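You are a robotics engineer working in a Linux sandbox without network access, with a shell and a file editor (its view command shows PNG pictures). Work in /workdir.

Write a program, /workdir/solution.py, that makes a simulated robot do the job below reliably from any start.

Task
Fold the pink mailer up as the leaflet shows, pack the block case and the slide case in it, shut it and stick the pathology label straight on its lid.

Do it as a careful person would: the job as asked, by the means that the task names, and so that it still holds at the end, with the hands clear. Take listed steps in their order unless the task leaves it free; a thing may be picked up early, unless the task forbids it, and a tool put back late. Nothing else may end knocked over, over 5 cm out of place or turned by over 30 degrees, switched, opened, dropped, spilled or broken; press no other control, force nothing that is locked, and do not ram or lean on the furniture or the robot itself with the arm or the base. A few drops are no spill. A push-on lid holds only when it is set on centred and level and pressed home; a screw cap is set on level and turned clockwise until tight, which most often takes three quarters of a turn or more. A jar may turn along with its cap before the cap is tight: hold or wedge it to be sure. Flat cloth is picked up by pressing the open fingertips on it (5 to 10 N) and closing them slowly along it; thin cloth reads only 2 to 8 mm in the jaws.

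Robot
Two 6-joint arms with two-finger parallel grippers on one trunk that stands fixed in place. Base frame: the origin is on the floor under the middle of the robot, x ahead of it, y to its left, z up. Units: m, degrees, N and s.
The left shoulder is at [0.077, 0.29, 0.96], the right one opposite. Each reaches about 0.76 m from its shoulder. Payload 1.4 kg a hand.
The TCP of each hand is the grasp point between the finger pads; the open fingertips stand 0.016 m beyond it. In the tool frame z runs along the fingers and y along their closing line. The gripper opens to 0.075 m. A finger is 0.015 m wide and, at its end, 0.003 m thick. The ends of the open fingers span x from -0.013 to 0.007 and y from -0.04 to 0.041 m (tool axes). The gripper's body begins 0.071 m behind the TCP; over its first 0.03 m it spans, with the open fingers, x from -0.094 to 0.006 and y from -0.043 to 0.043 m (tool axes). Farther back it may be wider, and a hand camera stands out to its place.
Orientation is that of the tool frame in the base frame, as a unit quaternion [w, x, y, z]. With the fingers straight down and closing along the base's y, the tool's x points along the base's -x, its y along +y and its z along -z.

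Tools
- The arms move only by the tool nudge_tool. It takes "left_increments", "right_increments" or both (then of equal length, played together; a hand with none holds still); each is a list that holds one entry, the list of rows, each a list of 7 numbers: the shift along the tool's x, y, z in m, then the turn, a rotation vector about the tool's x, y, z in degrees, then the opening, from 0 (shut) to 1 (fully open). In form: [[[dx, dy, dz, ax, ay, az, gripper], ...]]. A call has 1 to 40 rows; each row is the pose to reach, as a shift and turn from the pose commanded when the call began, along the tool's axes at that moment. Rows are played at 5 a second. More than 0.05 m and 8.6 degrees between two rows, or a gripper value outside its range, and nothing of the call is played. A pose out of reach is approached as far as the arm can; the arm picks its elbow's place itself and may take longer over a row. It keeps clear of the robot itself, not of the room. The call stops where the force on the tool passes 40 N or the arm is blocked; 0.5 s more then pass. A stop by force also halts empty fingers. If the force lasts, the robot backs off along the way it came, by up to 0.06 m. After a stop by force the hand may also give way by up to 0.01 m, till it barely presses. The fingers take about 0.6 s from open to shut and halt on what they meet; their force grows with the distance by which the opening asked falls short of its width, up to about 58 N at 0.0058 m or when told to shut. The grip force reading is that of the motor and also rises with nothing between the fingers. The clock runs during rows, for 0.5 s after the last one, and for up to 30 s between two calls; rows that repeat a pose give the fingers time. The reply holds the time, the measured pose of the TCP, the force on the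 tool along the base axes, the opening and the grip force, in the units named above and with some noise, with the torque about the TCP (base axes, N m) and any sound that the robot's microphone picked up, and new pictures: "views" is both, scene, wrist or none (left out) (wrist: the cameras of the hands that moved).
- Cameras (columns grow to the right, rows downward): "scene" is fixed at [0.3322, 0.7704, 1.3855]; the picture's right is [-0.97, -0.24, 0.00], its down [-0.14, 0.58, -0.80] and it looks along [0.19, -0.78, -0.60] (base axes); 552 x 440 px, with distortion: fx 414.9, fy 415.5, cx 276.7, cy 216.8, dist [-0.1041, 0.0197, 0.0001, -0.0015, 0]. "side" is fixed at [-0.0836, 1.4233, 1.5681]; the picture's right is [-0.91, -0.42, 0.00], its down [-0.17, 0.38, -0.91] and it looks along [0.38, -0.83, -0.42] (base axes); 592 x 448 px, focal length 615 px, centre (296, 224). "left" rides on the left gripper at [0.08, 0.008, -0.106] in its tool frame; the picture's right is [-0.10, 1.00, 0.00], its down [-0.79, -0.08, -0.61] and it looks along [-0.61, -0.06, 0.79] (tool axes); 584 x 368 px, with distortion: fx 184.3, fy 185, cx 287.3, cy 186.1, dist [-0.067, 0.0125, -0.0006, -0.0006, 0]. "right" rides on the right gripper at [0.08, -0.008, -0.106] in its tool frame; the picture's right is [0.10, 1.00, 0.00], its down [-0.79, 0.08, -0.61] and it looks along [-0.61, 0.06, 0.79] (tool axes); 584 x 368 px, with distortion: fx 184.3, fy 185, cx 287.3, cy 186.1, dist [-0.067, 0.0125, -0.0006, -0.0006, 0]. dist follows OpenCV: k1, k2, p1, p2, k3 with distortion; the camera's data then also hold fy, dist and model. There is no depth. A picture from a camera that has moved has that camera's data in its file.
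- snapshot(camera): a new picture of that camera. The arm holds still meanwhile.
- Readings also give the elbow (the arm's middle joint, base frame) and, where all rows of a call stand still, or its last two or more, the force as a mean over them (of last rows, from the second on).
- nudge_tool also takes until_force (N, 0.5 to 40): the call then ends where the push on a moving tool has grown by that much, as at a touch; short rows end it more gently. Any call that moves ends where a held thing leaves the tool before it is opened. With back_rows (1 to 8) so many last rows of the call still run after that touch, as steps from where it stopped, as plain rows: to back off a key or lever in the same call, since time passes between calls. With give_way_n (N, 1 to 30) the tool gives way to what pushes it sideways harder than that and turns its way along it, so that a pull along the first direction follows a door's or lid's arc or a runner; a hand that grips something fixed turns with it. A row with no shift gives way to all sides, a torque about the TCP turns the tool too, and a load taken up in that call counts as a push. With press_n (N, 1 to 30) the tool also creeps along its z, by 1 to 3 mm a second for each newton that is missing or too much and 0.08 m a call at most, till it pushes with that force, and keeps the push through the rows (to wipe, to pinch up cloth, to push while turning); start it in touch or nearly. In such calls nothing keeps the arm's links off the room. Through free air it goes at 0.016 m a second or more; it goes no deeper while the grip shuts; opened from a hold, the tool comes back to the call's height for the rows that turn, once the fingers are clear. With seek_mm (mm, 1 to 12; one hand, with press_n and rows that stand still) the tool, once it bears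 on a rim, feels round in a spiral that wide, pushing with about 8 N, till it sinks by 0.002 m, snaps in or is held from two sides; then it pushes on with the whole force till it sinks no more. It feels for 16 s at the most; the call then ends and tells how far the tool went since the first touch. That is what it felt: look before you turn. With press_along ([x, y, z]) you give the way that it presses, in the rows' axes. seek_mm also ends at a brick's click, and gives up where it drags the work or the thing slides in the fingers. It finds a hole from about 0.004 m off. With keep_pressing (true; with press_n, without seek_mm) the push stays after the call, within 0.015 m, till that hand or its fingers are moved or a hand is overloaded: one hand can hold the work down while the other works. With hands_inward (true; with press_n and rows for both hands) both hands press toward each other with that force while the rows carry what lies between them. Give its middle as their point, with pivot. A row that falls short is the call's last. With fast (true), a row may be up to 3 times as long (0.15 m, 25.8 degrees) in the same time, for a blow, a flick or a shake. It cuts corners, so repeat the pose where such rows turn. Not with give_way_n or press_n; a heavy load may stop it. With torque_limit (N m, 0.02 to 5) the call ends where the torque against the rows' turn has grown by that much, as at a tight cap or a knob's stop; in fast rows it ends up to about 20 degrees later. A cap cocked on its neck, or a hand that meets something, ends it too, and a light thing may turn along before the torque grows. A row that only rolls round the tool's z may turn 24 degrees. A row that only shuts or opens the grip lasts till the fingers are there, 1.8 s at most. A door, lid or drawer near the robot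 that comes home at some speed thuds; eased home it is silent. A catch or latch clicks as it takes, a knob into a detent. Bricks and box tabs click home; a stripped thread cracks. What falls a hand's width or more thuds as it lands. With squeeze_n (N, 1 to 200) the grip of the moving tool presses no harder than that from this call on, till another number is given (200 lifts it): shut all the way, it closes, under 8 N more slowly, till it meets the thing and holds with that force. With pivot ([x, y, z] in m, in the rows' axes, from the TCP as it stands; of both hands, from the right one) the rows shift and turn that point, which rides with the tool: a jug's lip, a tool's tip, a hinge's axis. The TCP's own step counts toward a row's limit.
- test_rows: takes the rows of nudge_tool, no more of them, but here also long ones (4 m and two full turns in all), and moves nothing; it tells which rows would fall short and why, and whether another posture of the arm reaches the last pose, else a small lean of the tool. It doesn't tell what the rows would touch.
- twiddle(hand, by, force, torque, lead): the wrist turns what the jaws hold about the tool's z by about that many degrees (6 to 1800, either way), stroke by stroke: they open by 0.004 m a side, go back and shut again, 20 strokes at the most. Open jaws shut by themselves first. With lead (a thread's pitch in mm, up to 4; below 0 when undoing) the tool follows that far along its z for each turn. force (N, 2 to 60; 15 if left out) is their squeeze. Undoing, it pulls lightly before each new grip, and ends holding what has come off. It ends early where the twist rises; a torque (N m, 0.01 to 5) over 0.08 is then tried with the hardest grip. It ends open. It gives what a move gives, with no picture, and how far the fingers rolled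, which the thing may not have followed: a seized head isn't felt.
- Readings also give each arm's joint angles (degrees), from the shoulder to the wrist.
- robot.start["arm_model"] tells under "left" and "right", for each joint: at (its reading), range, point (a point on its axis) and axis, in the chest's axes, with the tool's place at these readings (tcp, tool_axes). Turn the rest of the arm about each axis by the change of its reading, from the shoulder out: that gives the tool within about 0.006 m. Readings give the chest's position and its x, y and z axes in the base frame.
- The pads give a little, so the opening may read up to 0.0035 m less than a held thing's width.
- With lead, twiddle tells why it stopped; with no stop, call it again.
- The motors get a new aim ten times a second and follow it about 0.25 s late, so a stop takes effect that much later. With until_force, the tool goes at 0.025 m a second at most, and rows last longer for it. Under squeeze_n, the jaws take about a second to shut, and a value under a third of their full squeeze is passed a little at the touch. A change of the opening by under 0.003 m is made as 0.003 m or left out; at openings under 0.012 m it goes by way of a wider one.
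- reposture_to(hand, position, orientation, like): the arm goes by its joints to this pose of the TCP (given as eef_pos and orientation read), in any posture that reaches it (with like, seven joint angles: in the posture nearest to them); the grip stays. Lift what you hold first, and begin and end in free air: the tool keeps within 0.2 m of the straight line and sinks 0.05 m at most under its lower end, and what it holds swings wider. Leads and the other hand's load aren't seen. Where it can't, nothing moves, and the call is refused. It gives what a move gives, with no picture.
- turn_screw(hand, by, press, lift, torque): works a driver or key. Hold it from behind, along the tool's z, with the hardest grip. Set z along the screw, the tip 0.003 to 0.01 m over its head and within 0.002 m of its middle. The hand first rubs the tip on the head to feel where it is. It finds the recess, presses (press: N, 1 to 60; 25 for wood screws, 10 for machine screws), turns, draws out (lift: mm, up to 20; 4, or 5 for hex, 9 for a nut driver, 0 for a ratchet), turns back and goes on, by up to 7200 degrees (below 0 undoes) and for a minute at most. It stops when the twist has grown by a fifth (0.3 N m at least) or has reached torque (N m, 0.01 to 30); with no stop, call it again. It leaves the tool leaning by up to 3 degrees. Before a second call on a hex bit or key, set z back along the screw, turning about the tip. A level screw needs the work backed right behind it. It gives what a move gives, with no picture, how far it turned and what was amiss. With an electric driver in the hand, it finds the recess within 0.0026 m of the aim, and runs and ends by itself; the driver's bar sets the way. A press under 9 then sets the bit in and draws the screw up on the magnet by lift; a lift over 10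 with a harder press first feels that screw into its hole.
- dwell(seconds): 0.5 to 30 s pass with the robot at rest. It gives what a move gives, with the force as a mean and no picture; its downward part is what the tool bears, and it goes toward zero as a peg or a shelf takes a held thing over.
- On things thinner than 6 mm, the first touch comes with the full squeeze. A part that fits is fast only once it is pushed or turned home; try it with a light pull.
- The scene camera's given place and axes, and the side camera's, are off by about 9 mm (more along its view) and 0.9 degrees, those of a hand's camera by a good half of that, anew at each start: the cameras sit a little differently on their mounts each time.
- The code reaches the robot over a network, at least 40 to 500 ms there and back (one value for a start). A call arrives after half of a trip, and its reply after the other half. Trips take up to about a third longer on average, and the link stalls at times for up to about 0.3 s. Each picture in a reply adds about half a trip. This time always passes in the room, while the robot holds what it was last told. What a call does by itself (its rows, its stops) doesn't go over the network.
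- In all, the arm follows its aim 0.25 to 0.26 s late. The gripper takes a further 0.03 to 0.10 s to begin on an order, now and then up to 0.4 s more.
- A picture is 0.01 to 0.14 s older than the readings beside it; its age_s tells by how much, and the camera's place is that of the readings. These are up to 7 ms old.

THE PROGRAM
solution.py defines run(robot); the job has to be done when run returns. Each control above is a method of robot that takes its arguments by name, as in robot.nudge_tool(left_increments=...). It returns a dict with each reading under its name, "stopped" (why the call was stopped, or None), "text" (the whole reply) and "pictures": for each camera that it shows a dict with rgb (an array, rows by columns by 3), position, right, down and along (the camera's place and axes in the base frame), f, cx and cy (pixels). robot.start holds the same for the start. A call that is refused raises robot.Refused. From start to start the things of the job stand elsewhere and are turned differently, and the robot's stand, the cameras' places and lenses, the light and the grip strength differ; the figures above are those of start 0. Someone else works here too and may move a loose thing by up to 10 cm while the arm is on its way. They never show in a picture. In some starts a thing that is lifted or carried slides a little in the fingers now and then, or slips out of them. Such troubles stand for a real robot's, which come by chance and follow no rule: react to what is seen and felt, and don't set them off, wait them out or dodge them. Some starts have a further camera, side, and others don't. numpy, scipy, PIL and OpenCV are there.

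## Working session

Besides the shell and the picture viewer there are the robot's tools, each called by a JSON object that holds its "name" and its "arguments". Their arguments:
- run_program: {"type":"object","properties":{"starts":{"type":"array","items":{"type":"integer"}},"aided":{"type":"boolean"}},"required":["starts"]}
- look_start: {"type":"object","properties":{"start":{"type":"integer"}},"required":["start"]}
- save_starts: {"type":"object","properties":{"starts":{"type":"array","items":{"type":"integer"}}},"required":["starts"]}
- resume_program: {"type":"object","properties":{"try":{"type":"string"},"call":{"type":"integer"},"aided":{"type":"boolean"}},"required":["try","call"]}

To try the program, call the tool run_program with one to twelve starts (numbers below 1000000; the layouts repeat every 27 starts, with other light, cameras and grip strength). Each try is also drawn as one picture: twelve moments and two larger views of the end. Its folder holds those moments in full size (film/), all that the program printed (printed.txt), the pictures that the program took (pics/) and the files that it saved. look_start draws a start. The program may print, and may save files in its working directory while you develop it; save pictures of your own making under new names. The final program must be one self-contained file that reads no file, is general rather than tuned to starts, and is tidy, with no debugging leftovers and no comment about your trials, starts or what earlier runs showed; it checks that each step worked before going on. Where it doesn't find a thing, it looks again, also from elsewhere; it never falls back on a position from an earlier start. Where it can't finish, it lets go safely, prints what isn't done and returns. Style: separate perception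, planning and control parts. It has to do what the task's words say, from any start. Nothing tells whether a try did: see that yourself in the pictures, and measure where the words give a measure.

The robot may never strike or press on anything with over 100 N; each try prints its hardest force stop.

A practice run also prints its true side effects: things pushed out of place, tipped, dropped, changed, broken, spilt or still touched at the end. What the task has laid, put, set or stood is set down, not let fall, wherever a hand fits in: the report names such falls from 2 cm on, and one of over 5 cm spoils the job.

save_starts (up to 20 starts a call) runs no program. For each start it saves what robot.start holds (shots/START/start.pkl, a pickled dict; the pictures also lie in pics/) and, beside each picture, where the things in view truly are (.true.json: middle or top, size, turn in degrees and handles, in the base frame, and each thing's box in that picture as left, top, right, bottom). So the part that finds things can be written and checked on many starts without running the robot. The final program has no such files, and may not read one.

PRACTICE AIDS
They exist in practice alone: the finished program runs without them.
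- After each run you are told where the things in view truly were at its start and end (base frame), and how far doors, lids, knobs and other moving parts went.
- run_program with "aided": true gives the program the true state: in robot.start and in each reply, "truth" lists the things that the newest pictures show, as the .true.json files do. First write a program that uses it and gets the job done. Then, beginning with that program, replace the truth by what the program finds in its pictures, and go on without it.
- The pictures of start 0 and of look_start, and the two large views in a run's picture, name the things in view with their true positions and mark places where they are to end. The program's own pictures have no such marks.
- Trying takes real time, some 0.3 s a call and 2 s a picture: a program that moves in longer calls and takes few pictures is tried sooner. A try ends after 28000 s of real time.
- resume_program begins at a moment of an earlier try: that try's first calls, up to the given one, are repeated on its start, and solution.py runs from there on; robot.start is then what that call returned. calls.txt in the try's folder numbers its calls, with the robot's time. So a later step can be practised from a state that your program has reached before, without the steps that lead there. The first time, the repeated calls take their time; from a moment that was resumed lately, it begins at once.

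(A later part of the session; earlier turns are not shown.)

```bash
cd /workdir; grep -n "making the left wall\|making the back" runs/059_start20/log.txt | head; cat src/g_job.py
```

```text
262:== making the back and right walls | call 295 552s
305:== making the left wall | call 351 660s
370:== making the left wall | call 428 850s
444:== making the left wall | call 512 1056s
517:== making the left wall | call 596 1261s
590:== making the left wall | call 680 1466s
663: FAILURE making the left wall did not work 
# ----------------------------------------------------------------------------------------------
# The job
# ----------------------------------------------------------------------------------------------


class Job(Skills):
    def __init__(self, robot):
        super().__init__(robot)
        self.done = set()

    def is_placed(self, shift=16, swing=5):
        place, target = place_of(self.mailer), working_place(self.table, self.mailer)
        room, best = working_room(self.table, self.mailer, [place, target])
        return np.linalg.norm((place - target)[:2]) < shift and abs(wrap(place[2] - SQUARE)) < swing and room >= min(0, best - 6)

    def slide(self, force=4.0):
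        """Drag the blank toward its working place under the shut fingers of both hands."""
        for hand, arm in self.arms.items():
            if arm.force.any():
                self.let_up(hand)
        start = self.mailer.place
        stop = next_stop(self.table, self.mailer, working_place(self.table, self.mailer))
        end, rows = self.planner.stroke(self.table, self.mailer, stop)
        self.make_way('left', rows[0]['left'])
        for hand, tool in rows[0].items():
            self.travel(hand, shifted(tool, 25 * Z), 0.0)
        if not self.glance() or max(apart(start, self.mailer.place)) > 12:
            return self.look('left')
        self.arms.move(**{hand: [Way(tool, step=7), Way(force=-force * Z, rows=2)] for hand, tool in rows[0].items()})
        for hand in HANDS:
            self.eyes.note_touch(hand)
        self.arms.move(**{hand: [Way(after[hand], force=force * (0.6 * unit((after[hand] - before[hand])[:3, 3]) - Z), rows=1)
                                 for before, after in zip(rows, rows[1:])] for hand in HANDS})
        self.arms.move(**{hand: [Way(arm.tool, force=-force * Z, rows=1), Way(force=NO_FORCE, rows=2),
                                 Way(shifted(arm.tool, 45 * Z))] for hand, arm in self.arms.items()})
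        self.mailer = Mailer(end, self.mailer.angles)
        if not self.glance():
            self.look('left')

    def start_ear(self, hand, wall):
        """Bend a flat ear up from the table, far enough for a finger to get behind it later."""
        sign, name, (flip, angle) = SIDES[hand], f'{hand} {wall} ear', (1, 60) if wall == 'back' else (-1, 44)
        swings = [Swing(self.mailer, name, (128.3 * sign, 76 * flip), aim(back, -sign * tilt), LIFT_GAP, (-25 * sign, 40 * flip))
                  for back, tilt in LIFT_LEANS]
        swing = self.hold_floor(OTHER[hand], 28, {swing: swing.catching(6, angle) for swing in swings})
        self.rise(hand, self.catch(hand, swing, 6, angle), 22)
        self.look(hand, {name: 18})

    def start_front(self, hand='left'):
        """Get a finger under the front wall where its bent ear leaves a gap, and bend the wall up."""
        sign = SIDES[hand]
        swing = Swing(self.mailer, 'front', (103 * sign, -111.5), aim(15, 0, 90 * sign), 70.0, (60 * sign, 22))
        self.hold_floor(OTHER[hand], 28, {swing: swing.catching(6, 62, f'{hand} front ear')})
        self.rise(hand, self.catch(hand, swing, 5.5, 62), 30)
        self.look(hand, {'front': 25})

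    def push_front(self, angle, seconds, hand='left'):
        sign = SIDES[hand]
        swings = [Swing(self.mailer, 'front', (60 * sign, -114.5), aim(back, -10 * sign, 90 * sign)) for back in (15, 5)]
        self.push_over(hand, swings, partial(self.hold_floor, OTHER[hand], 28), 15, angle, seconds)

    def front_ear_scene(self, hand, wall, angle, lean, spin, gap=0.0, slant=0):
        sign, name = SIDES[hand], f'{hand} front ear'
        mailer = self.mailer.folded({'front': wall, name: angle})
        way = self.pinch_way(mailer, name, ((109 + slant / 3) * sign, slant / 5 - 99),
                             aim(lean, 0, sign * (spin - 90)) @ turn(Y, -slant))
        return Scene(way._replace(gap=gap), mailer, (name, 'front'))

    def straighten_ear(self, hand):
        """Pinch a bent front ear and bend it back, or it would jam on the side wall's blank."""
        wall, ear = self.mailer.angles['front'], self.mailer.angles[f'{hand} front ear']
        scene = partial(self.front_ear_scene, hand)
        lean, flip = self.hold_floor(OTHER[hand], 28, {
            (lean, flip): [scene(wall, ear, lean, ear + flip, 36), scene(88, -26, 2, flip - 26)]
            for lean, flip in product(np.clip(90 - wall, 0, (30, 22)), (180, 0))})
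        around = scene(wall, ear, lean, ear + flip, 36).way
        self.travel(hand, backed_off(around.tool, 35), around.gap, then=[
            around, scene(90 - lean, ear, lean, ear + flip, 10).way._replace(rows=4), Way(gap=0.0, rows=1), Way(rows=1)])
        bent = scene(88, -26, 2, flip - 26).way
        self.arms.move(**{hand: [scene(88, ear / 2, 2, ear / 2 + flip).way._replace(force=self.turned(3 * Y)),
                                 bent._replace(force=self.turned(2 * Y))]})
        self.rise(hand, [Way(shifted(bent.tool, self.turned(-15 * Y)), 45.0, NO_FORCE, rows=3)], 40)
        self.look(hand, {'front': max(wall, 48), f'{hand} front ear': -3})

    def set_front_ear(self, hand):
        """Pinch an ear of the standing front wall and turn it in, far enough for it to stay square."""
        start = self.mailer.angles[f'{hand} front ear']

        def scene(slant, angle, spin=None, gap=0.0):
            return self.front_ear_scene(hand, 86 - slant / 3, angle, 4 + slant / 3, spin or angle, gap, slant)

        slant, spin = self.hold_floor(OTHER[hand], 16, {
            (slant, spin): [scene(slant, 162), scene(slant, start, spin, 36), scene(slant, 90), scene(slant, 130)]
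            for slant, spin in product((0, 10, 20), np.maximum(start, (30, 45)))}, enough=8)
        around = scene(slant, start, spin, 38).way
        self.travel(hand, backed_off(around.tool, 35), around.gap, then=[
            around, *(scene(slant, start + share * (spin - start), spin, 17 * (1 - share)).way._replace(rows=2)
                      for share in (0, 0.5, 1)), Way(rows=1)])
        self.arms.move(**{hand: [scene(slant, angle).way for angle in np.linspace(spin, 162, 10)[1:]]})
        self.arms.wait(5)
        ways = [scene(slant, angle).way for angle in np.linspace(162, 92, 6)[1:]]
        self.rise(hand, [*ways, Way(gap=22.0, rows=1), Way(rows=1)], 35)
        self.look(hand, {f'{hand} front ear': 94})

    def set_back_ear(self, hand):
        """Fold an ear of the lying back wall over, far enough for it to stay square."""
        sign = SIDES[hand]
        swings = [Swing(self.mailer, f'{hand} back ear', (128.3 * sign, 80), aim(back, -sign * inward, sign * spin))
                  for back, inward, spin in ((15, 15, 0), (15, 25, 0), (30, 25, 45), (35, 30, 90))]
        self.push_over(hand, swings, partial(self.hold_floor, OTHER[hand], 20), 13, 166, 3)

    def raise_back(self, hand='left'):
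        """Pinch a back ear and turn the back wall up by it, as far as the wrist allows.

        Returns whether the wall stands; the hand then keeps hold of it."""
        sign, name = SIDES[hand], f'{hand} back ear'
        start, ear = self.mailer.angles['back'], self.mailer.angles[name]

        def scene(wall, lean, gap=0.0):
            swung = np.interp(wall, (start, start + 30), (ear, 76)) if start > 15 else ear
            mailer = self.mailer.folded({'back': wall, name: swung})
            rotation = turn(X, wall) @ aim(lean - start, sign * (swung - 90))
            force = -np.interp(wall, (0, 50, 85), (3, 7, 11)) * Z
            way = self.pinch_way(mailer, name, (113 * sign, 91), rotation, NO_FORCE if gap else force)
            return Scene(way._replace(gap=gap), mailer, (name,))

        if not self.arms[OTHER[hand]].force.any() or start < 15:
            works = {None: [scene(86, start - 30)]}
            if self.mailer.angles[f'{OTHER[hand]} outer'] > 14:
                self.hold_wall(OTHER[hand], works)
            else:
                self.hold_down(OTHER[hand], [(-102 * sign, 10)], 24, works, (15, 25))
        lean, end = self.planner.choose(
            [(lean, min(86, start + 64 - lean)) for lean in (-14, -8, -3, 2, 8, 14, 20)],
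            lambda lean, end: self.planner.trial(hand, (scene(start, lean, 30), scene(end, lean))), enough=11)
        around, arm = scene(start, lean, 30).way, self.arms[hand]
        if arm.gap == 30:
            self.arms.move(**{hand: [around]})
        else:
            self.travel(hand, shifted(around.tool, self.turned((0, -30, 35))), around.gap, then=[around])
        self.arms.settle(hand)
        self.arms.move(**{hand: [Way(gap=0.0, rows=1), Way(rows=1)]})
        self.arms.move(**{hand: [scene(wall, lean).way for wall in np.linspace(start, end, 9)]})
        if end < 86:
            self.arms.wait(3)
            self.arms.move(**{hand: [*(scene(wall, lean).way for wall in np.linspace(end, rest_angle(end), 4)),
                                     Way(force=NO_FORCE, rows=1), Way(gap=30.0, rows=1), Way(rows=1)]})
        self.mailer = scene(end if end >= 86 else rest_angle(end), lean).mailer
        return end >= 86

    def start_side(self, hand):
        """Bend a side wall up from the table while the other hand holds the box."""
        sign, holder = SIDES[hand], apply(inverse(self.mailer.place) @ self.arms[OTHER[hand]].goal, TIP)
        swings = [(Swing(self.mailer, f'{hand} outer', (215 * sign, -10), aim(back, -sign * tilt), LIFT_GAP, holder[:2]),)
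                  for back, tilt in LIFT_LEANS]
        swing, = self.planner.choose(swings, lambda swing: self.planner.trial(hand, swing.catching(5, 54, f'{hand} inner')))
        self.rise(hand, self.catch(hand, swing, 4.5, 54))
        self.look(hand, {swing.name: 18, f'{hand} top': 3})

    def roll_over(self, hand):
        """Raise a side wall and roll its inner half down over the ears, between the two fingers.

        Returns whether it went all the way."""
        sign, arm = SIDES[hand], self.arms[hand]
        outer, top, inner = (f'{hand} {part}' for part in ('outer', 'top', 'inner'))
        start, bent = self.mailer.angles[outer], self.mailer.angles[top] + self.mailer.angles[inner]

        def scene(wall, over, lean, load=1.0):
            mailer = self.mailer.folded({outer: wall, top: over / 2, inner: over / 2})
            frames, early, straddling = mailer.frames(), wall + over < 75, over > 64
            tilt = np.interp(over, (45, 65, 85, 105, 125), (15, 25, 20, 10, 0))
            gap = np.interp(over, (65, 85, 105, 125, 145, 162, 178), (64, 60, 53, 43, 31, 20, 10))
            gap = gap if straddling else np.interp(wall + over, (45, 125), (10, 62))
            rotation = aim(lean * np.interp(wall, (30, 80), (0.3, 1)), -sign * (tilt + 0.8 * (90 - wall) * straddling))
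            point = apply(frames[inner], (sign * (215 if early else 198), -6, -1.25))
            tool = reaching(self.turned(rotation), point, np.array([7, sign * (gap / 2 + 1.25), -1 if early else 16]))
            push = frames[outer][:3, 2] * (wall - start) / 50 if straddling and wall < 90 else frames[inner][:3, 2]
            force = load * crease_moment(top) / (48 if straddling or wall >= 90 else 115) * push
            return Scene(Way(tool, gap, force, 8), mailer, (outer, top, inner, f'{hand} front ear', f'{hand} back ear'))

        path = [(start, bent)] + [(wall, max(bent, over)) for wall, over in ((32, 16), (45, 22), (62, 28), (78, 36), (90, 45))
                                  if wall > min(start + 5, 89)]
        rolling = [(90, over) for over in (65, 85, 105, 125, 145, 162, 178) if over > bent]

        def behind(lean, back):
            way, mailer, touched = scene(start, bent, lean)
            tool = backed_off(shifted(way.tool, self.turned((sign * (14 if bent <= 64 else 6), 0, 0))), back)
            return Scene(Way(tool, way.gap, NO_FORCE, 10), mailer, touched)

        lean, = self.planner.choose([(30,), (26,), (36,), (20,), (42,)], lambda lean: self.planner.trial(
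            hand, [*(scene(*point, lean) for point in (path + rolling)[::-1]), behind(lean, 35)]), enough=8)
        self.travel(hand, *behind(lean, 35).way[:2], then=[behind(lean, 0).way, scene(start, bent, lean, 0.3).way])
        for part in (path[1:], rolling[:-4], rolling[-4:-2], rolling[-2:]):
            self.arms.move(**{hand: [Way(), *(scene(*point, lean).way for point in part)]})
            if arm.tool[2, 3] - arm.goal[2, 3] > 20:
                return False
        return True

    def lock_side(self, hand):
        """Squeeze a rolled wall lightly and slide the pads down it, which draws the tab into its slot.

        Returns whether it clicked; the hand then keeps hold of the wall."""
        arm, gap = self.arms[hand], 7.6
        self.arms.heard = ''
        for wanted in (15, 15, 19, 12, 19, 15):
            self.arms.move(**{hand: [Way(arm.tool, 14.0, NO_FORCE, rows=2), Way(rows=1), Way(gap=gap, rows=1), Way(rows=2)]})
            top, grip = arm.tool, arm.grip
            down = unit(top[:3, 2] - Z)
            for depth in (3, 8, 13, 19) if 6 < grip < 23 else ():
                self.arms.move(**{hand: [Way(shifted(top, depth * down), force=1.3 * grip * down, rows=3)]})
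                if 'click' in self.arms.heard:
                    self.arms.move(**{hand: [Way(arm.tool, 0.0, -16 * Z, rows=3)]})
                    self.mailer = self.mailer.folded({f'{hand} outer': 90, f'{hand} top': 86, f'{hand} inner': 94, 'front': 89,
                                                      'back': 88, f'{hand} front ear': 90, f'{hand} back ear': 90})
                    self.done.add(f'{hand} side')
                    return True
                if (top[2, 3] - arm.tool[2, 3]) > 14 or np.linalg.norm(arm.felt) > 31:
                    break
            self.arms.move(**{hand: [Way(arm.tool, force=NO_FORCE, rows=3), Way(gap=14.0, rows=1), Way(top, step=8)]})
            gap += np.clip((grip - wanted) / 10, -1.5, 1.5)
            if arm.width < 4:
                break
        return False

    def close_side(self, hand):
        """Make a side wall while the other hand holds the box."""
        creases = [f'{hand} {part}' for part in ('outer', 'top', 'inner')]
        for _ in range(7):
            if self.mailer.point(creases[2], 215 * SIDES[hand], 0)[2] - self.mailer.place[2, 3] < 18:
                self.start_side(hand)
            elif self.roll_over(hand) and self.lock_side(hand):
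                return
            else:
                self.let_go(hand, STROKE)
                self.look(hand, dict(zip(creases, (50, 50, 20))))
        raise Failure(f'the {hand} side wall does not lock')

    def close_right(self):
        """Hold the back wall up with the left hand while the right side is rolled over its ear."""
< truncated lines 247-302 >
... held, self.turned((0, -25, 90))), 0.0, load=apply(inverse(held), block_cloud(SIZES[name])))
            self.check_hold(hand, name)
            self.glance()
            seen = fit_thing(self.eyes.take(hand), name, arm.tool @ inverse(held))
            held = held if seen is None else inverse(seen) @ arm.tool
            target = self.mailer.place @ pose(turn(Z, -90), (*PLACES[name], CARD)) @ held
            self.arms.move(**{hand: [Way(shifted(target, 70 * Z), step=12), Way(shifted(target, 10 * Z), step=12)]})
            self.arms.move(**{hand: [Way(target, step=5), Way(force=-2 * Z, rows=2)]})
        except Failure:
            if arm.width > width - 8:
                self.travel(hand, shifted(case @ held, 30 * Z), 0.0, then=[Way(case @ held, step=6)])
            self.let_case_go(hand, width)
            raise
        self.let_case_go(hand, width)
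        self.check_packed(hand, name)

    def check_hold(self, hand, name):
        if abs(self.arms[hand].width - SIZES[name][1]) > 7:
            raise Failure(f'the {name} is not in the hand')

    def let_case_go(self, hand, width):
        self.arms.move(hold=0, options={'squeeze_n': 200}, **{hand: [
            Way(gap=width + 12, force=NO_FORCE, rows=1), Way(rows=1),
            Way(shifted(self.arms[hand].goal, self.turned((0, -12, 85))), step=14)]})

    def check_packed(self, hand, name):
        floor = self.mailer.point('floor', *PLACES[name], CARD)
        for _ in self.visit(hand, [viewpoint(facing(hand, *view), floor, 290) for view in TOP_VIEWS]):
            place = find_thing(self.eyes.take(hand), name, floor[2])
            if place is not None and np.linalg.norm(place[:3, 3] - floor) < 30:
                return self.done.add(name)

    def start_tuck(self, hand='right'):
        """Pinch the tuck flap from the side and fold it, though not so far that it loses its spring."""
        sign, start = SIDES[hand], self.mailer.angles['tuck']

        def scene(angle, slant, end, rest=start, gap=0.0):
            strain = np.clip((angle - rest) / (end - rest), 0, 1)
            mailer = self.mailer.folded({'tuck': angle, 'lid': self.mailer.angles['lid'] - 9 * strain})
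            frame = mailer.frames()['tuck']
            along = -sign * cos(slant) * X - sin(slant) * Y
            edge = sign * sin(slant) * X - cos(slant) * Y
            tool = reaching(np.column_stack([edge, np.cross(along, edge), along]), (54 * sign, 240, HALF_CARD), PAD)
            return Scene(Way(frame @ tool, gap, self.turned(3.3 * strain * Y), 8), mailer, ('tuck',))

        slant, end = self.hold_wall(OTHER[hand], {
            (slant, end): [scene(end, slant, end), scene(start, slant, end, gap=30)]
            for end, slant in product((88, 80, 72), (12, 22))})
        around = scene(start, slant, end, gap=30).way
        self.travel(hand, backed_off(around.tool, 45), around.gap, then=[around])
        self.arms.settle(hand)
        self.arms.move(**{hand: [Way(gap=0.0, rows=1), Way(rows=1)]})
        self.arms.move(**{hand: [scene(angle, slant, end).way for angle in np.linspace(start, end, 8)[1:]]})
        self.arms.wait(3)
        rest = rest_angle(end) + 4
        ways = [scene(angle, slant, end, rest).way for angle in np.linspace(end, rest, 4)[1:]]
        self.arms.move(hold=0, **{hand: [*ways, Way(gap=24.0, rows=1), Way(rows=1), Way(backed_off(ways[-1].tool, 45))]})
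        self.look(hand, {'tuck': rest})

    def set_wing(self, hand):
        sign = SIDES[hand]
        if self.arms[hand].force.any():
            self.let_go(hand, 26, 45 * Z)
        swings = [Swing(self.mailer, f'{hand} wing', (126.5 * sign, 168), turn(Z, sign * heading) @ aim(pitch, 0, spin * sign), sway=8)
                  for heading, pitch, spin in product((50, 40), (60, 50, 70), (90, 0))]
        self.push_over(hand, swings, partial(self.hold_wall, OTHER[hand]), 11, 168, 4)

    def shut_lid(self, hand):
        """Straddle the tuck flap's crease, one fingertip on the flap and one on the lid, lead the flap
        in behind the front wall and press the lid home."""
        sign, on_tuck, on_lid = SIDES[hand], 36.0, 30.0
        lid, tuck = self.mailer.angles['lid'], self.mailer.angles['tuck']

        def contacts(lid_angle, tuck_angle):
            mailer = self.mailer.folded({'lid': lid_angle, 'tuck': tuck_angle})
            frames = Mailer(pose(), mailer.angles).frames()
            return (mailer, apply(frames['tuck'], (-22 * sign, 214 + on_tuck, 0)), frames['tuck'][:3, 2],
                    apply(frames['lid'], (-22 * sign, 214 - on_lid, 0)), frames['lid'][:3, 2])

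        def scene(mailer, point, side, pitch, gap, inward, force):
            rotation = turn(X, pitch) @ aim(0, -sign * inward, 90 * sign)
            tool = reaching(rotation, point, (4, side * np.sign(rotation[1, 1]) * gap / 2, 16))
            return Scene(Way(self.mailer.place @ tool, gap, self.turned(force), 7), mailer, ('tuck', 'lid', 'front'))

        def leading(lid_angle, tuck_angle, inward):
            mailer, front, into_tuck, rear, into_lid = contacts(lid_angle, tuck_angle)
            pitch, gap = np.degrees(np.arctan2(*(rear - front)[:0:-1])), np.linalg.norm(rear - front)
            push = (crease_moment('tuck') / on_tuck * np.interp(tuck_angle, (tuck - 5, 88), (0, 1))
                    * np.interp(lid_angle, (30, 50), (1, 0.4)))
            bear = (0.8 * crease_moment('lid') - push * (on_tuck + 99.5 * cos(tuck_angle))) / (99.5 - on_lid)
            if pitch < 0:
                pitch, gap, bear = 0, np.interp(pitch, (-20, 0), (62, gap)), 0
            return scene(mailer, front, -1, pitch, gap, inward, push * into_tuck + bear * into_lid)

        def pressing(lid_angle, pitch, gap, force, inward):
            mailer, _, _, rear, into_lid = contacts(lid_angle, 95)
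            return scene(mailer, rear, 1, pitch, gap, inward, force * unit(into_lid - Z))

        def above(inward):
            way, mailer, touched = leading(lid, tuck, inward)
            return Scene(Way(shifted(way.tool, self.turned((0, -10, 22))), way.gap, NO_FORCE), mailer, touched)

        if self.arms[OTHER[hand]].force.any():
            self.let_go(OTHER[hand], 26, 45 * Z)
        inward = self.hold_rim(OTHER[hand], {
            inward: [above(inward), leading(64, 116, inward), leading(lid, tuck, inward), pressing(90, 12, 62, 8, inward)]
            for inward in (25, 35, 15, 45)})
        self.travel(hand, *above(inward).way[:2], then=[leading(lid, tuck, inward).way])
        path = [[(lid + 4, (tuck + 85) / 2), (max(lid + 8, 14), 88)], [(max(lid + 10, 24), 92), (max(lid + 12, 30), 102)],
                [(34, 116)], [(46, 117)], [(57, 117)], [(65, 117)]]
        self.follow(hand, [[leading(*point, inward).way for point in part] for part in path])
        for point in ((69, 30, 40, 6), (76, 20, 54, 7), (84, 12, 62, 8), (90, 12, 62, 8)):
            self.arms.move(hold=0, **{hand: [pressing(*point, inward).way]})
        self.let_go(OTHER[hand], 30)
        self.arms.move(**{hand: [pressing(90, 12, 62, 15, inward).way._replace(rows=3)]})
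        self.arms.wait(8)
        self.let_up(hand)
        self.rise(hand, [], 40)
        self.look(hand, {'lid': 91, 'tuck': 89})

    def take_label(self, hand='right'):
        """Pinch the label's overhanging end and peel it off the feeder."""
        hold = reaching(aim(60, 0, 90), (0, 13 - SIZES['label'][1] / 2, 0))
        label = self.hover('label', lambda place: shifted(backed_off(hold, 45), 20 * Z), 30.0)
        self.planner.obstacles.pop('label', None)
        around = label @ shifted(hold, (0, -2, -4))
        self.arms.move(**{hand: [Way(backed_off(around, 35), step=10), Way(around, step=8)]})
        self.arms.settle(hand)
        self.arms.move(**{hand: [Way(label @ hold, rows=2)]})
        self.arms.jaws(hand, 0.0, 3)
        self.arms.move(**{hand: [Way(label @ shifted(hold, (0, -back, up)), step=6)
                                 for back, up in ((2, 12), (12, 30), (35, 55), (50, 80))]})

    def lay_label(self, hand='right'):
        """Set the label's far end on the lid, roll the rest down, and let go while the other hand presses it."""
        other, pitch, free, half = OTHER[hand], 55, 74, SIZES['label'][1] / 2
        droop = 90 - pitch + 6

        def on_lid(rotation, y, z=0, with_point=TIP):
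            return self.mailer.place @ reaching(rotation, np.r_[PLACES['label'], RIM] + (0, y, z), with_point)

        def held(slope, gap=0.0):
            reach, rotation = free * np.interp(slope, (0, droop), (0.985, 1)), aim(pitch, 0, 90)
            return on_lid(rotation, half - reach * cos(slope), reach * sin(slope), TIP - np.sign(rotation[2, 1]) * gap / 2 * Y)

        def trial(rotation):
            yield self.planner.room(Stance(self.arms[other], on_lid(rotation, 12), 0.0, -6 * Z), self.mailer, Stance(self.arms[hand], held(3)), ('lid',))

        self.travel(hand, shifted(held(droop), 55 * Z), 0.0)
        self.glance()
        self.arms.move(**{hand: [Way(shifted(held(droop), 22 * Z), step=8)]})
        self.arms.settle(hand)
        hanging = shifted(on_lid(turn(X, -droop), half, 0, half * Y), self.arms[hand].tool[:3, 3] - held(droop)[:3, 3])
        seen = self.find_label(other, hanging, 8)
        wanted, found = (flat_pose(*apply(place, half * Y)[:2], yaw_of(place), 0) for place in (hanging, seen))
        correction = wanted @ inverse(found)
        rotation, = self.planner.choose([(aim(back, inward, -spin),) for back, inward, spin in
                                         product((0, -12, 12), (35, 45, 25), (0, 45, 90))], trial)
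        self.arms.move(**{hand: [Way(shifted(correction @ held(droop), 10 * Z), step=6)]})
        self.arms.settle(hand)
        self.arms.move(**{hand: [Way(correction @ held(slope), step=4) for slope in (droop, droop - 8, 25, 18, 12, 7, 3)]})
        self.travel(other, on_lid(rotation, 22, 25), 0.0, then=[Way(on_lid(rotation, 22), step=7), Way(force=-6 * Z, rows=2)])
        self.arms.move(**{hand: [Way(correction @ held(3, 12), 12.0, rows=3)] + [
            Way(shifted(correction @ held(3, 12), self.turned(shift)), step=step)
            for shift, step in (((0, -20, 0), 4), ((0, -40, 20), 6), ((90, -40, 40), 20))]})
        for y in (34, 17, 0, -17, -34):
            self.arms.move(**{other: [Way(force=NO_FORCE, rows=1), Way(shifted(self.arms[other].goal, 16 * Z)), Way(on_lid(rotation, y, 16)),
                                      Way(on_lid(rotation, y), step=6), Way(force=-6 * Z, rows=2), Way(rows=2)]})
        self.let_up(other)
        self.done.add('label')

    def find_label(self, hand, place, tilt):
        """The label's pose near an expected one."""
        for _ in self.visit(hand, [viewpoint(facing(hand, *view), place[:3, 3], 240) for view in
                                   ((0, 30, 90), (-10, 40, 90), (0, 45, 45), (10, 20, 90))]):
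            seen = fit_thing(self.eyes.take(hand), 'label', place, tilt)
            if seen is not None:
                return seen
        raise Failure('the label is not where it should be')

    def stick_label(self):
        self.take_label()
        self.lay_label()

    def steps(self):
        """The steps that are still needed, in order: what each does, how, and the creases that it moves."""
        angles, done = self.mailer.angles, self.done
        if 'right side' not in done:
            if angles['back'] < 10 and not self.is_placed():
                yield 'sliding the blank into place', self.slide, []
            if len(self.eyes.series) < 2:
                yield 'studying the blank', self.study, []
            for name in SIZES:
                if name not in self.things:
                    yield f'finding the {name}', partial(self.spot, name), []
            if angles['front'] < 70:
                if angles['front'] < 16:
                    if angles['left front ear'] < 9:
                        yield 'bending a front ear up', partial(self.start_ear, 'left', 'front'), ['left front ear']
                    yield 'bending the front wall up', self.start_front, ['front']
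                for hand in HANDS:
                    if angles[f'{hand} front ear'] > 6:
                        if angles['front'] < 36:
                            yield 'raising the front wall', partial(self.push_front, 92, 1), ['front']
                        yield f'straightening the {hand} front ear', partial(self.straighten_ear, hand), ['front', f'{hand} front ear']
                yield 'folding the front wall', partial(self.push_front, 150, 6), ['front']
            for hand in HANDS:
                front, back = f'{hand} front ear', f'{hand} back ear'
                if angles[front] < 78:
                    yield f'folding the {front}', partial(self.set_front_ear, hand), [front]
                if angles[back] < 10:
                    yield f'bending the {back} up', partial(self.start_ear, hand, 'back'), [back]
                if angles[back] < 72:
                    yield f'folding the {back}', partial(self.set_back_ear, hand), [back]
            yield 'making the back and right walls', self.close_right, ['back', 'right outer', 'right top', 'right inner']
        if 'left side' not in done:
            yield 'making the left wall', self.close_left, ['left outer', 'left top', 'left inner']
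        if angles['lid'] < 40 and not self.is_placed(45, 10):
            yield 'sliding the box into place', self.shift_box, []
        for name in CASES:
            if name not in done:
                yield f'packing the {name}', partial(self.pack, name), []
        if angles['lid'] < 84:
            if angles['tuck'] < 30:
                yield 'folding the tuck flap', self.start_tuck, ['tuck']
            for hand in SIDES:
                if angles[f'{hand} wing'] < 84:
                    yield f'folding the {hand} wing', partial(self.set_wing, hand), [f'{hand} wing']
            yield 'shutting the lid', partial(self.shut_lid, 'left'), ['lid', 'tuck']
        if 'label' not in done:
            yield 'sticking the label on', self.stick_label, []

    def attempt(self, action, creases):
        """Do a step; if it goes wrong, let go and see how things stand."""
        try:
            action()
        except Failure:
            self.withdraw()
            self.look('left', {name: self.mailer.angles[name] for name in creases})

    def work(self):
        self.survey()
        tries = Counter()
        while step := next(self.steps(), None):
            name, action, creases = step
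            tries[name] += 1
            if tries[name] > (14 if action == self.slide else 5):
                raise Failure(f'{name} did not work')
            self.attempt(action, creases)


def run(robot):
    job = Job(robot)
    try:
        job.work()
    except (Failure, robot.Refused) as failure:
        left = [name for name, _, _ in job.steps()] if job.table else ['everything']
        print(f'Stopped: {failure}. Not done: {", ".join(left)}.')
    job.withdraw()
```

```bash
cd /workdir; sed -n 245,304p src/g_job.py; sed -n 262,372p runs/059_start20/log.txt | cut -c1-260
```

```text
            raise Failure('the back wall has slipped')
        self.close_side('right')
        self.let_go('left', 18, self.turned((-10, -25, 50)))
        self.look('left')

    def close_left(self):
        if not self.arms['right'].force.any():
            self.hold_wall('right', {None: []})
        self.close_side('left')
        for hand in HANDS:
            self.let_go(hand, 24, -80 * self.arms[hand].goal[:3, 2])
        self.look('left', {'left outer': 90, 'right outer': 90})

    def shift_box(self, hand='left'):
        """Slide the box by its front wall to where both hands reach all around it."""
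        arm, target = self.arms[hand], flat_pose(*working_place(self.table, self.mailer), self.mailer.place[2, 3])
        self.hold_wall(hand, {None: []})
        end = target @ inverse(self.mailer.place) @ arm.goal
        self.make_way(hand, end)
        self.arms.move(**{hand: [Way(force=-1 * Z, rows=2), Way(end, step=12)]})
        self.mailer = Mailer(target, self.mailer.angles)
        self.let_go(hand, 26, 45 * Z)
        self.look(hand)

    def pack(self, name, hand='right'):
        """Take a case by its long sides and set it down on the box's floor."""
        arm, width = self.arms[hand], SIZES[name][1]
        home = self.mailer.place @ pose(turn(Z, -90), (*PLACES[name], CARD))

        def grip(tilt, lean):
            return reaching(turn(Z, 90) @ aim(lean, tilt), (9, 0, 13.5), PAD)

        def best_grip(case):
            def trial(*option):
                for place, opening, rise in ((case, 16, 0), (case, 16, 50), (home, 12, 0), (home, 12, 50)):
                    tool = shifted(place @ grip(*option), rise * Z)
                    yield self.planner.room(Stance(self.arms[hand], tool, width + opening), self.mailer, None, ())

            self.planner.obstacles.pop(name, None)
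            return grip(*self.planner.choose(product((0, 5, 10), (34, 30, 38)), trial, enough=8))

        self.park(OTHER[hand])
        case = self.hover(name, lambda place: shifted(best_grip(place), 45 * Z), STROKE)
        self.arms.move(**{hand: [Way(case @ best_grip(case), width + 16, step=10)]})
        self.arms.settle(hand)
        self.arms.jaws(hand, 0.0, 3, squeeze_n=25)
        held = inverse(case) @ arm.tool
        try:
            self.arms.move(hold=0, **{hand: [Way(shifted(arm.tool, 50 * Z), step=14)]})
            self.check_hold(hand, name)
            self.travel(hand, shifted(home @ held, self.turned((0, -25, 90))), 0.0, load=apply(inverse(held), block_cloud(SIZES[name])))
            self.check_hold(hand, name)
            self.glance()
            seen = fit_thing(self.eyes.take(hand), name, arm.tool @ inverse(held))
            held = held if seen is None else inverse(seen) @ arm.tool
            target = self.mailer.place @ pose(turn(Z, -90), (*PLACES[name], CARD)) @ held
            self.arms.move(**{hand: [Way(shifted(target, 70 * Z), step=12), Way(shifted(target, 10 * Z), step=12)]})
            self.arms.move(**{hand: [Way(target, step=5), Way(force=-2 * Z, rows=2)]})
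        except Failure:
            if arm.width > width - 8:
== making the back and right walls | call 295 552s
   choose 9 fit_beside<hold_down<raise_back 24 [None] [114.  30.  20.  50.  21.  13.   9. 272. 268. 279. 263.]
   296 travel<approach R[104 6 18] e[1.8 -3.7 -3.4] F[0 1 2] w0.0 g38
 SEE#53 0.79 0s [403.2 46.9 -90.5] moved[2.1 -1.6 0.0]0.2 F=86 RFE=97 RBE=100 LFE=91 LBE=99
   true M(406 47 1|-91 t0) F=85 RFE=95 RBE=99 LFE=94 LBE=97 | err [0.1 -2.8 -1.2]0.5  
   300 hold_down<raise_back R[111 -2 -5] e[9.3 -11.6 -8.4] F[2 -4 29] w0.0 g38 || 
   choose 9 raise_back<close_right 7 [8, np.float64(55.37917746532441)] [120.  55.  20.  50.   9.  13.  39. 264. 259. 270. 250.]
   302 travel<raise_back L[-74 88 27] e[0.9 -3.1 1.0] F[-2 -4 0] w30.0 || LBE=94
   303 settle<raise_back L[-74 90 27] e[0.9 -0.8 0.6] F[-2 -3 1] w30.0
   305 raise_back<close_right L[-75 90 27] e[-0.2 -0.5 0.6] F[-0 -1 4] w2.0 g51 || LBE=102
   307 raise_back<close_right L[-73 51 44] e[1.5 -2.0 -3.9] F[1 0 9] w2.0 g51 || B=56
   310 raise_back<close_right L[-74 77 40] e[0.6 0.9 -1.0] F[-2 -2 0] w30.0 || B=26 LBE=98
   choose 8 raise_back<close_right 7 [-3, 86] [ 73.  19.  20.  50.  15.   9.   8. 307. 303. 314. 294.]
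   312 raise_back<close_right L[-74 74 40] e[0.8 2.0 -0.5] F[-2 -4 -0] w30.0 || 
   314 raise_back<close_right L[-75 72 42] e[-0.5 -0.4 1.9] F[-2 -3 -0] w2.0 g51 || LBE=102
   316 raise_back<close_right L[-88 22 32] e[-1.0 -4.9 -6.0] F[0 2 10] w2.0 g51 || B=87 LBE=76
   317 let_go<close_right R[122 -1 41] e[-1.9 0.4 0.2] F[-1 2 -1] w0.0 g38
   318 travel<visit R[82 -86 132] e[0.9 -1.3 0.8] F[-1 2 -0] w0.0 g37
 SEE#54 0.77 1s [404.9 47.6 -90.6] moved[1.4 0.1 0.0]0.1 F=86 B=86 Tk=-3 RFE=95 RBE=103 LFE=93 LBE=78
   true M(406 47 2|-91 t0) F=85 B=87 RFE=95 RBE=99? LFE=94 LBE=76 | err [-0.6 -1.1 -1.2]0.4  LBE=3
   choose 20 start_side<close_side<close_right 1 [] [112. 153.  20.  50. 177.  40.  62. 110.  88. 123. 149.]
   322 travel<catch R[201 -15 4] e[0.6 -5.4 -0.2] F[1 0 6] w42.5 || 
   324 catch<start_side R[194 -14 5] e[-0.8 -4.1 0.7] F[4 -2 5] w42.8 || 
   326 catch<start_side R[133 -9 106] e[-8.6 1.3 -5.3] F[2 -3 -1] w42.5 || RO=35 RT=27 RI=13
   327 rise<start_side R[197 -10 89] e[-3.2 -0.3 0.2] F[-0 -0 0] w42.5
   328 travel<visit R[168 -112 126] e[0.6 -0.4 0.4] F[-0 2 1] w42.5
 SEE#55 0.75 3s [405.5 47.8 -90.1] moved[-0.2 0.6 0.0]0.5 F=86 B=86 Tk=-3 RFE=97 RBE=104 RO=14 RT=11 LFE=92 LBE=77
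   true M(407 47 1|-90 t0) F=85 B=87 RFE=95? RBE=99 RO=35? RT=11? LFE=93 LBE=75 | err [-0.8 -1.5 -1.2]-0.1  RBE=5
   choose 13 roll_over<close_side<close_right 1 [30] [194.  57.  20.  50.  74.  13.  31. 139. 135. 162. 187.]
   332 travel<roll_over R[213 2 27] e[4.0 -0.1 -0.8] F[2 -2 1] w10.3 || RO=13 RT=12 RI=2
   334 roll_over<close_side R[82 -5 94] e[-0.9 -3.4 -5.1] F[3 -2 1] w61.7 || RO=91 RT=32 RI=12
   336 roll_over<close_side R[65 -5 53] e[3.8 -3.9 -5.1] F[2 -1 2] w53.0 || RT=95
   338 roll_over<close_side R[74 -3 31] e[8.0 -1.9 -2.6] F[-1 0 3] w31.5 || RFE=91 RBE=90 RT=98 RI=55
   >> 339 stopped in row 6 (right hand): the held thing left the tool; the commanded pose is now the measured one
   341 roll_over<close_side L[-88 26 37] e[-0.2 -1.6 -1.5] F[1 -0 1] w2.0 g50 R[83 2 30] e[4.4 2.8 7.1] F[-3 -0 1] w9.5 g6 || RT=79 RI=101
   >> 342 heard: click
   343 lock_side<close_side R[83 4 31] e[0.6 2.1 1.7] F[0 -1 -0] w9.2 g11 || M(408 45|-89 t0)
   345 lock_side<close_side R[85 3 28] e[1.0 -1.7 -0.4] F[0 -5 15] w9.5 g12 || 
   347 lock_side<close_side R[84 -0 27] e[-0.8 -3.2 -1.4] F[-2 1 16] w9.0 g32 || 
   348 let_go<close_right L[-84 37 166] e[13.8 33.9 77.3] F[-0 1 -0] w18.0
   349 travel<visit L[-68 -86 152] e[11.5 26.3 36.0] F[0 -0 2] w18.0
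 SEE#56 0.70 0s [409.2 46.3 -88.8] moved[1.4 3.7 0.0]1.3 F=89 B=85 Tk=-3 RFE=90 RBE=90 RO=89 RT=86 RI=94 LFE=91 LBE=74
   true M(408 45 1|-89 t0) F=88 B=86 RFE=90 RBE=90 RO=90 RT=82 RI=99 LFE=93 LBE=74? | err [-1.3 1.2 -1.2]0.2  RI=-5 RT=4
== making the left wall | call 351 660s
   choose 20 start_side<close_side<close_left 1 [] [108. 157.  20.  50. 177.  40.  68. 365. 360. 372. 352.]
   353 travel<catch L[-173 34 50] e[27.0 43.5 46.0] F[0 -2 0] w42.0 || LBE=78
   355 catch<start_side L[-157 31 105] e[37.9 41.5 57.2] F[-0 0 -1] w42.0 || 
   357 catch<start_side L[-123 4 212] e[18.1 14.2 57.8] F[-1 0 -1] w42.0 || 
   358 rise<start_side L[-192 12 183] e[8.5 22.1 50.3] F[0 -1 0] w42.0
   359 travel<visit L[-157 -86 155] e[11.8 24.1 29.6] F[-1 2 1] w42.0
 SEE#57 0.73 2s [406.4 46.3 -89.6] moved[-0.0 -2.8 0.0]-0.8 F=88 B=85 RFE=90 RBE=90 RO=92 RT=85 RI=93 LFE=92 LBE=76 LI=-3
   true M(408 45 1|-89 t0) F=88 B=87 RFE=90 RBE=90 RO=90 RT=82 RI=99 LFE=93 LBE=78 | err [-1.4 -1.5 -1.2]-0.6  RI=-6 RT=3
   choose 20 start_side<close_side<close_left 1 [] [108. 156.  20.  50. 177.  40.  67. 364. 359. 371. 351.]
   363 travel<catch L[-174 37 49] e[26.3 46.5 44.8] F[-1 -2 0] w42.0 || 
   365 catch<start_side L[-160 33 103] e[34.1 43.1 56.3] F[-1 -0 -0] w42.0 || 
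   367 catch<start_side L[-124 4 211] e[17.9 14.5 57.1] F[1 0 -0] w42.0 || 
   368 rise<start_side L[-196 13 183] e[4.6 22.9 51.6] F[0 -1 -0] w42.0
   369 travel<visit L[-156 -87 155] e[11.3 24.3 29.0] F[-1 1 0] w42.0
 SEE#58 0.73 2s [406.3 46.4 -89.6] moved[-0.1 -0.1 0.0]0.0 F=88 B=86 RFE=90 RBE=90 RO=93 RT=85 RI=92 LFE=92 LBE=76
   true M(408 45 1|-89 t0) F=88 B=87 RFE=90 RBE=90 RO=90 RT=82 RI=99 LFE=93 LBE=78 | err [-1.4 -1.6 -1.2]-0.6  RI=-6 RT=3
   choose 20 start_side<close_side<close_left 1 [] [108. 156.  20.  50. 177.  40.  67. 364. 359. 371. 351.]
   373 travel<catch L[-175 37 50] e[25.7 47.3 46.0] F[-1 -1 0] w42.0 || 
   375 catch<start_side L[-161 34 103] e[33.9 43.5 55.2] F[-0 1 -2] w42.0 || 
   377 catch<start_side L[-123 5 212] e[18.0 14.6 57.3] F[0 1 -2] w42.0 || 
   378 rise<start_side L[-193 11 183] e[7.8 20.6 50.8] F[-1 -2 -0] w42.0
   379 travel<visit L[-156 -86 156] e[11.1 25.3 30.7] F[1 1 0] w42.0
 SEE#59 0.73 2s [406.4 46.6 -89.5] moved[-0.2 0.0 0.0]0.1 F=89 B=86 RFE=90 RBE=90 RO=92 RT=84 RI=92 LFE=92 LBE=76
   true M(408 45 1|-89 t0) F=88 B=87 RFE=90 RBE=90 RO=90 RT=82 RI=99 LFE=93 LBE=78 | err [-1.6 -1.6 -1.2]-0.5  RI=-7
   choose 20 start_side<close_side<close_left 1 [] [108. 156.  20.  50. 177.  40.  66. 364. 359. 371. 351.]
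   383 travel<catch L[-174 40 53] e[26.1 49.8 48.3] F[-0 -1 0] w42.0 || 
   385 catch<start_side L[-162 32 105] e[32.7 41.7 55.2] F[-0 -0 -0] w42.0 || 
   387 catch<start_side L[-124 4 214] e[17.2 13.6 56.6] F[-1 -0 -2] w42.0 || 
   388 rise<start_side L[-192 10 184] e[8.9 19.8 49.6] F[1 0 -1] w42.0
   389 travel<visit L[-156 -88 153] e[11.5 23.5 27.6] F[1 2 0] w42.0
 SEE#60 0.72 2s [406.8 47.0 -89.5] moved[-0.4 0.5 0.0]0.0 F=89 B=86 RFE=90 RBE=90 RO=92 RT=84 RI=92 LFE=92 LBE=76
   true M(408 45 1|-89 t0) F=89 B=87 RFE=90 RBE=90 RO=90 RT=82 RI=99 LFE=93 LBE=78 | err [-2.1 -1.1 -1.2]-0.5  RI=-6 RT=3
   choose 20 start_side<close_side<close_left 1 [] [108. 156.  20.  50. 177.  40.  66. 364. 360. 372. 352.]
   393 travel<catch L[-174 35 51] e[26.3 45.1 46.3] F[-0 -2 1] w42.0 || 
   395 catch<start_side L[-160 31 102] e[34.6 41.3 53.6] F[-1 1 -1] w42.0 || 
   397 catch<start_side L[-123 3 213] e[17.9 13.4 57.5] F[-1 -0 -1] w42.0 || 
   398 rise<start_side L[-192 12 184] e[8.6 21.7 51.1] F[1 -0 -1] w42.0
   399 travel<visit L[-156 -88 154] e[11.9 23.2 28.2] F[0 2 1] w42.0
 SEE#61 0.71 2s [406.5 47.1 -89.4] moved[-0.1 -0.4 0.0]0.0 F=89 B=86 RFE=90 RBE=90 RO=92 RT=84 RI=92 LFE=92 LBE=76
   true M(408 45 1|-89 t0) F=89 B=87 RFE=90 RBE=90 RO=90 RT=82 RI=99 LFE=93 LBE=78 | err [-2.1 -1.5 -1.2]-0.4  RI=-7
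   choose 20 start_side<close_side<close_left 1 [] [108. 156.  20.  50. 177.  40.  66. 365. 360. 372. 352.]
   403 travel<catch L[-174 33 48] e[26.5 43.0 44.1] F[-0 -1 0] w42.0 || 
   405 catch<start_side L[-161 33 100] e[33.0 43.3 53.9] F[-0 0 -2] w42.0 || 
   407 catch<start_side L[-123 4 209] e[18.1 14.5 56.1] F[-0 -1 -2] w42.0 || 
   408 rise<start_side L[-192 11 182] e[8.9 20.5 50.9] F[1 0 -1] w42.0
   409 travel<visit L[-157 -86 155] e[10.2 25.4 29.2] F[-0 1 0] w42.0
 SEE#62 0.74 2s [405.9 46.4 -89.6] moved[0.7 -0.5 0.0]-0.2 F=89 B=86 RFE=90 RBE=90 RO=92 RT=84 RI=91 LFE=92 LBE=77 LI=-3
   true M(408 45 1|-89 t0) F=89 B=87 RFE=90 RBE=90 RO=90 RT=82 RI=98 LFE=93 LBE=78 | err [-1.4 -2.1 -1.2]-0.6 !! RI=-7
   choose 20 start_side<close_side<close_left 1 [] [108. 156.  20.  50. 177.  40.  66. 364. 359. 371. 351.]
   413 travel<catch L[-173 39 52] e[27.0 49.2 48.1] F[0 -2 -0] w42.0 || 
   415 catch<start_side L[-160 34 107] e[34.9 43.8 57.1] F[-0 -0 -1] w42.0 || 
   417 catch<start_side L[-124 4 213] e[17.8 14.5 56.2] F[0 0 -0] w42.0 || 
   418 rise<start_side L[-194 11 184] e[6.6 20.9 49.5] F[0 -0 -1] w42.0
   419 travel<visit L[-156 -87 154] e[10.9 24.8 28.1] F[0 1 0] w42.0
 SEE#63 0.72 2s [405.8 46.1 -89.5] moved[0.3 -0.2 0.0]0.1 F=89 B=86 RFE=90 RBE=90 RO=92 RT=84 RI=92 LFE=91 LBE=76
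   true M(408 45 1|-89 t0) F=89 B=87 RFE=90 RBE=90 RO=90 RT=82 RI=98 LFE=93 LBE=78 | err [-1.1 -2.2 -1.2]-0.5  RI=-7
 FAILURE the left side wall does not lock close_side<close_left
   422 let_go<withdraw R[82 -18 67] e[-0.2 2.5 -0.4] F[-2 2 -0] w20.0
   423 travel<park L[-289 -81 187] e[6.1 13.6 11.3] F[2 -2 -1] w42.0
   424 travel<park R[384 -99 178] e[-1.4 1.7 3.2] F[-1 1 -1] w20.0
   425 travel<park L[-289 -83 186] e[5.7 11.5 11.2] F[-0 -1 0] w42.0
   426 travel<visit L[-183 -84 142] e[10.3 27.1 26.1] F[-0 1 1] w42.0
 SEE#64 0.80 4s [406.1 30.3 -84.7] moved[15.8 0.2 0.0]4.8 F=88 B=86 RFE=90 RBE=90 RO=90 RT=85 RI=93 LFE=92 LBE=76
   true M(408 29 1|-85 t0) F=89 B=87 RFE=89? RBE=90? RO=90? RT=82 RI=98? LFE=93 LBE=78 | err [-1.4 -1.8 -1.2]0.3  LBE=-3 RT=3
== making the left wall | call 428 850s
   choose 20 fit_beside<hold_wall<close_left 1 [None] [182. 114.  20.  50.  94.  40.  35. 135.  85. 206. 234.]
   429 travel<approach R[43 -55 86] e[2.7 -1.6 -1.6] F[1 -2 0] w26.0
```

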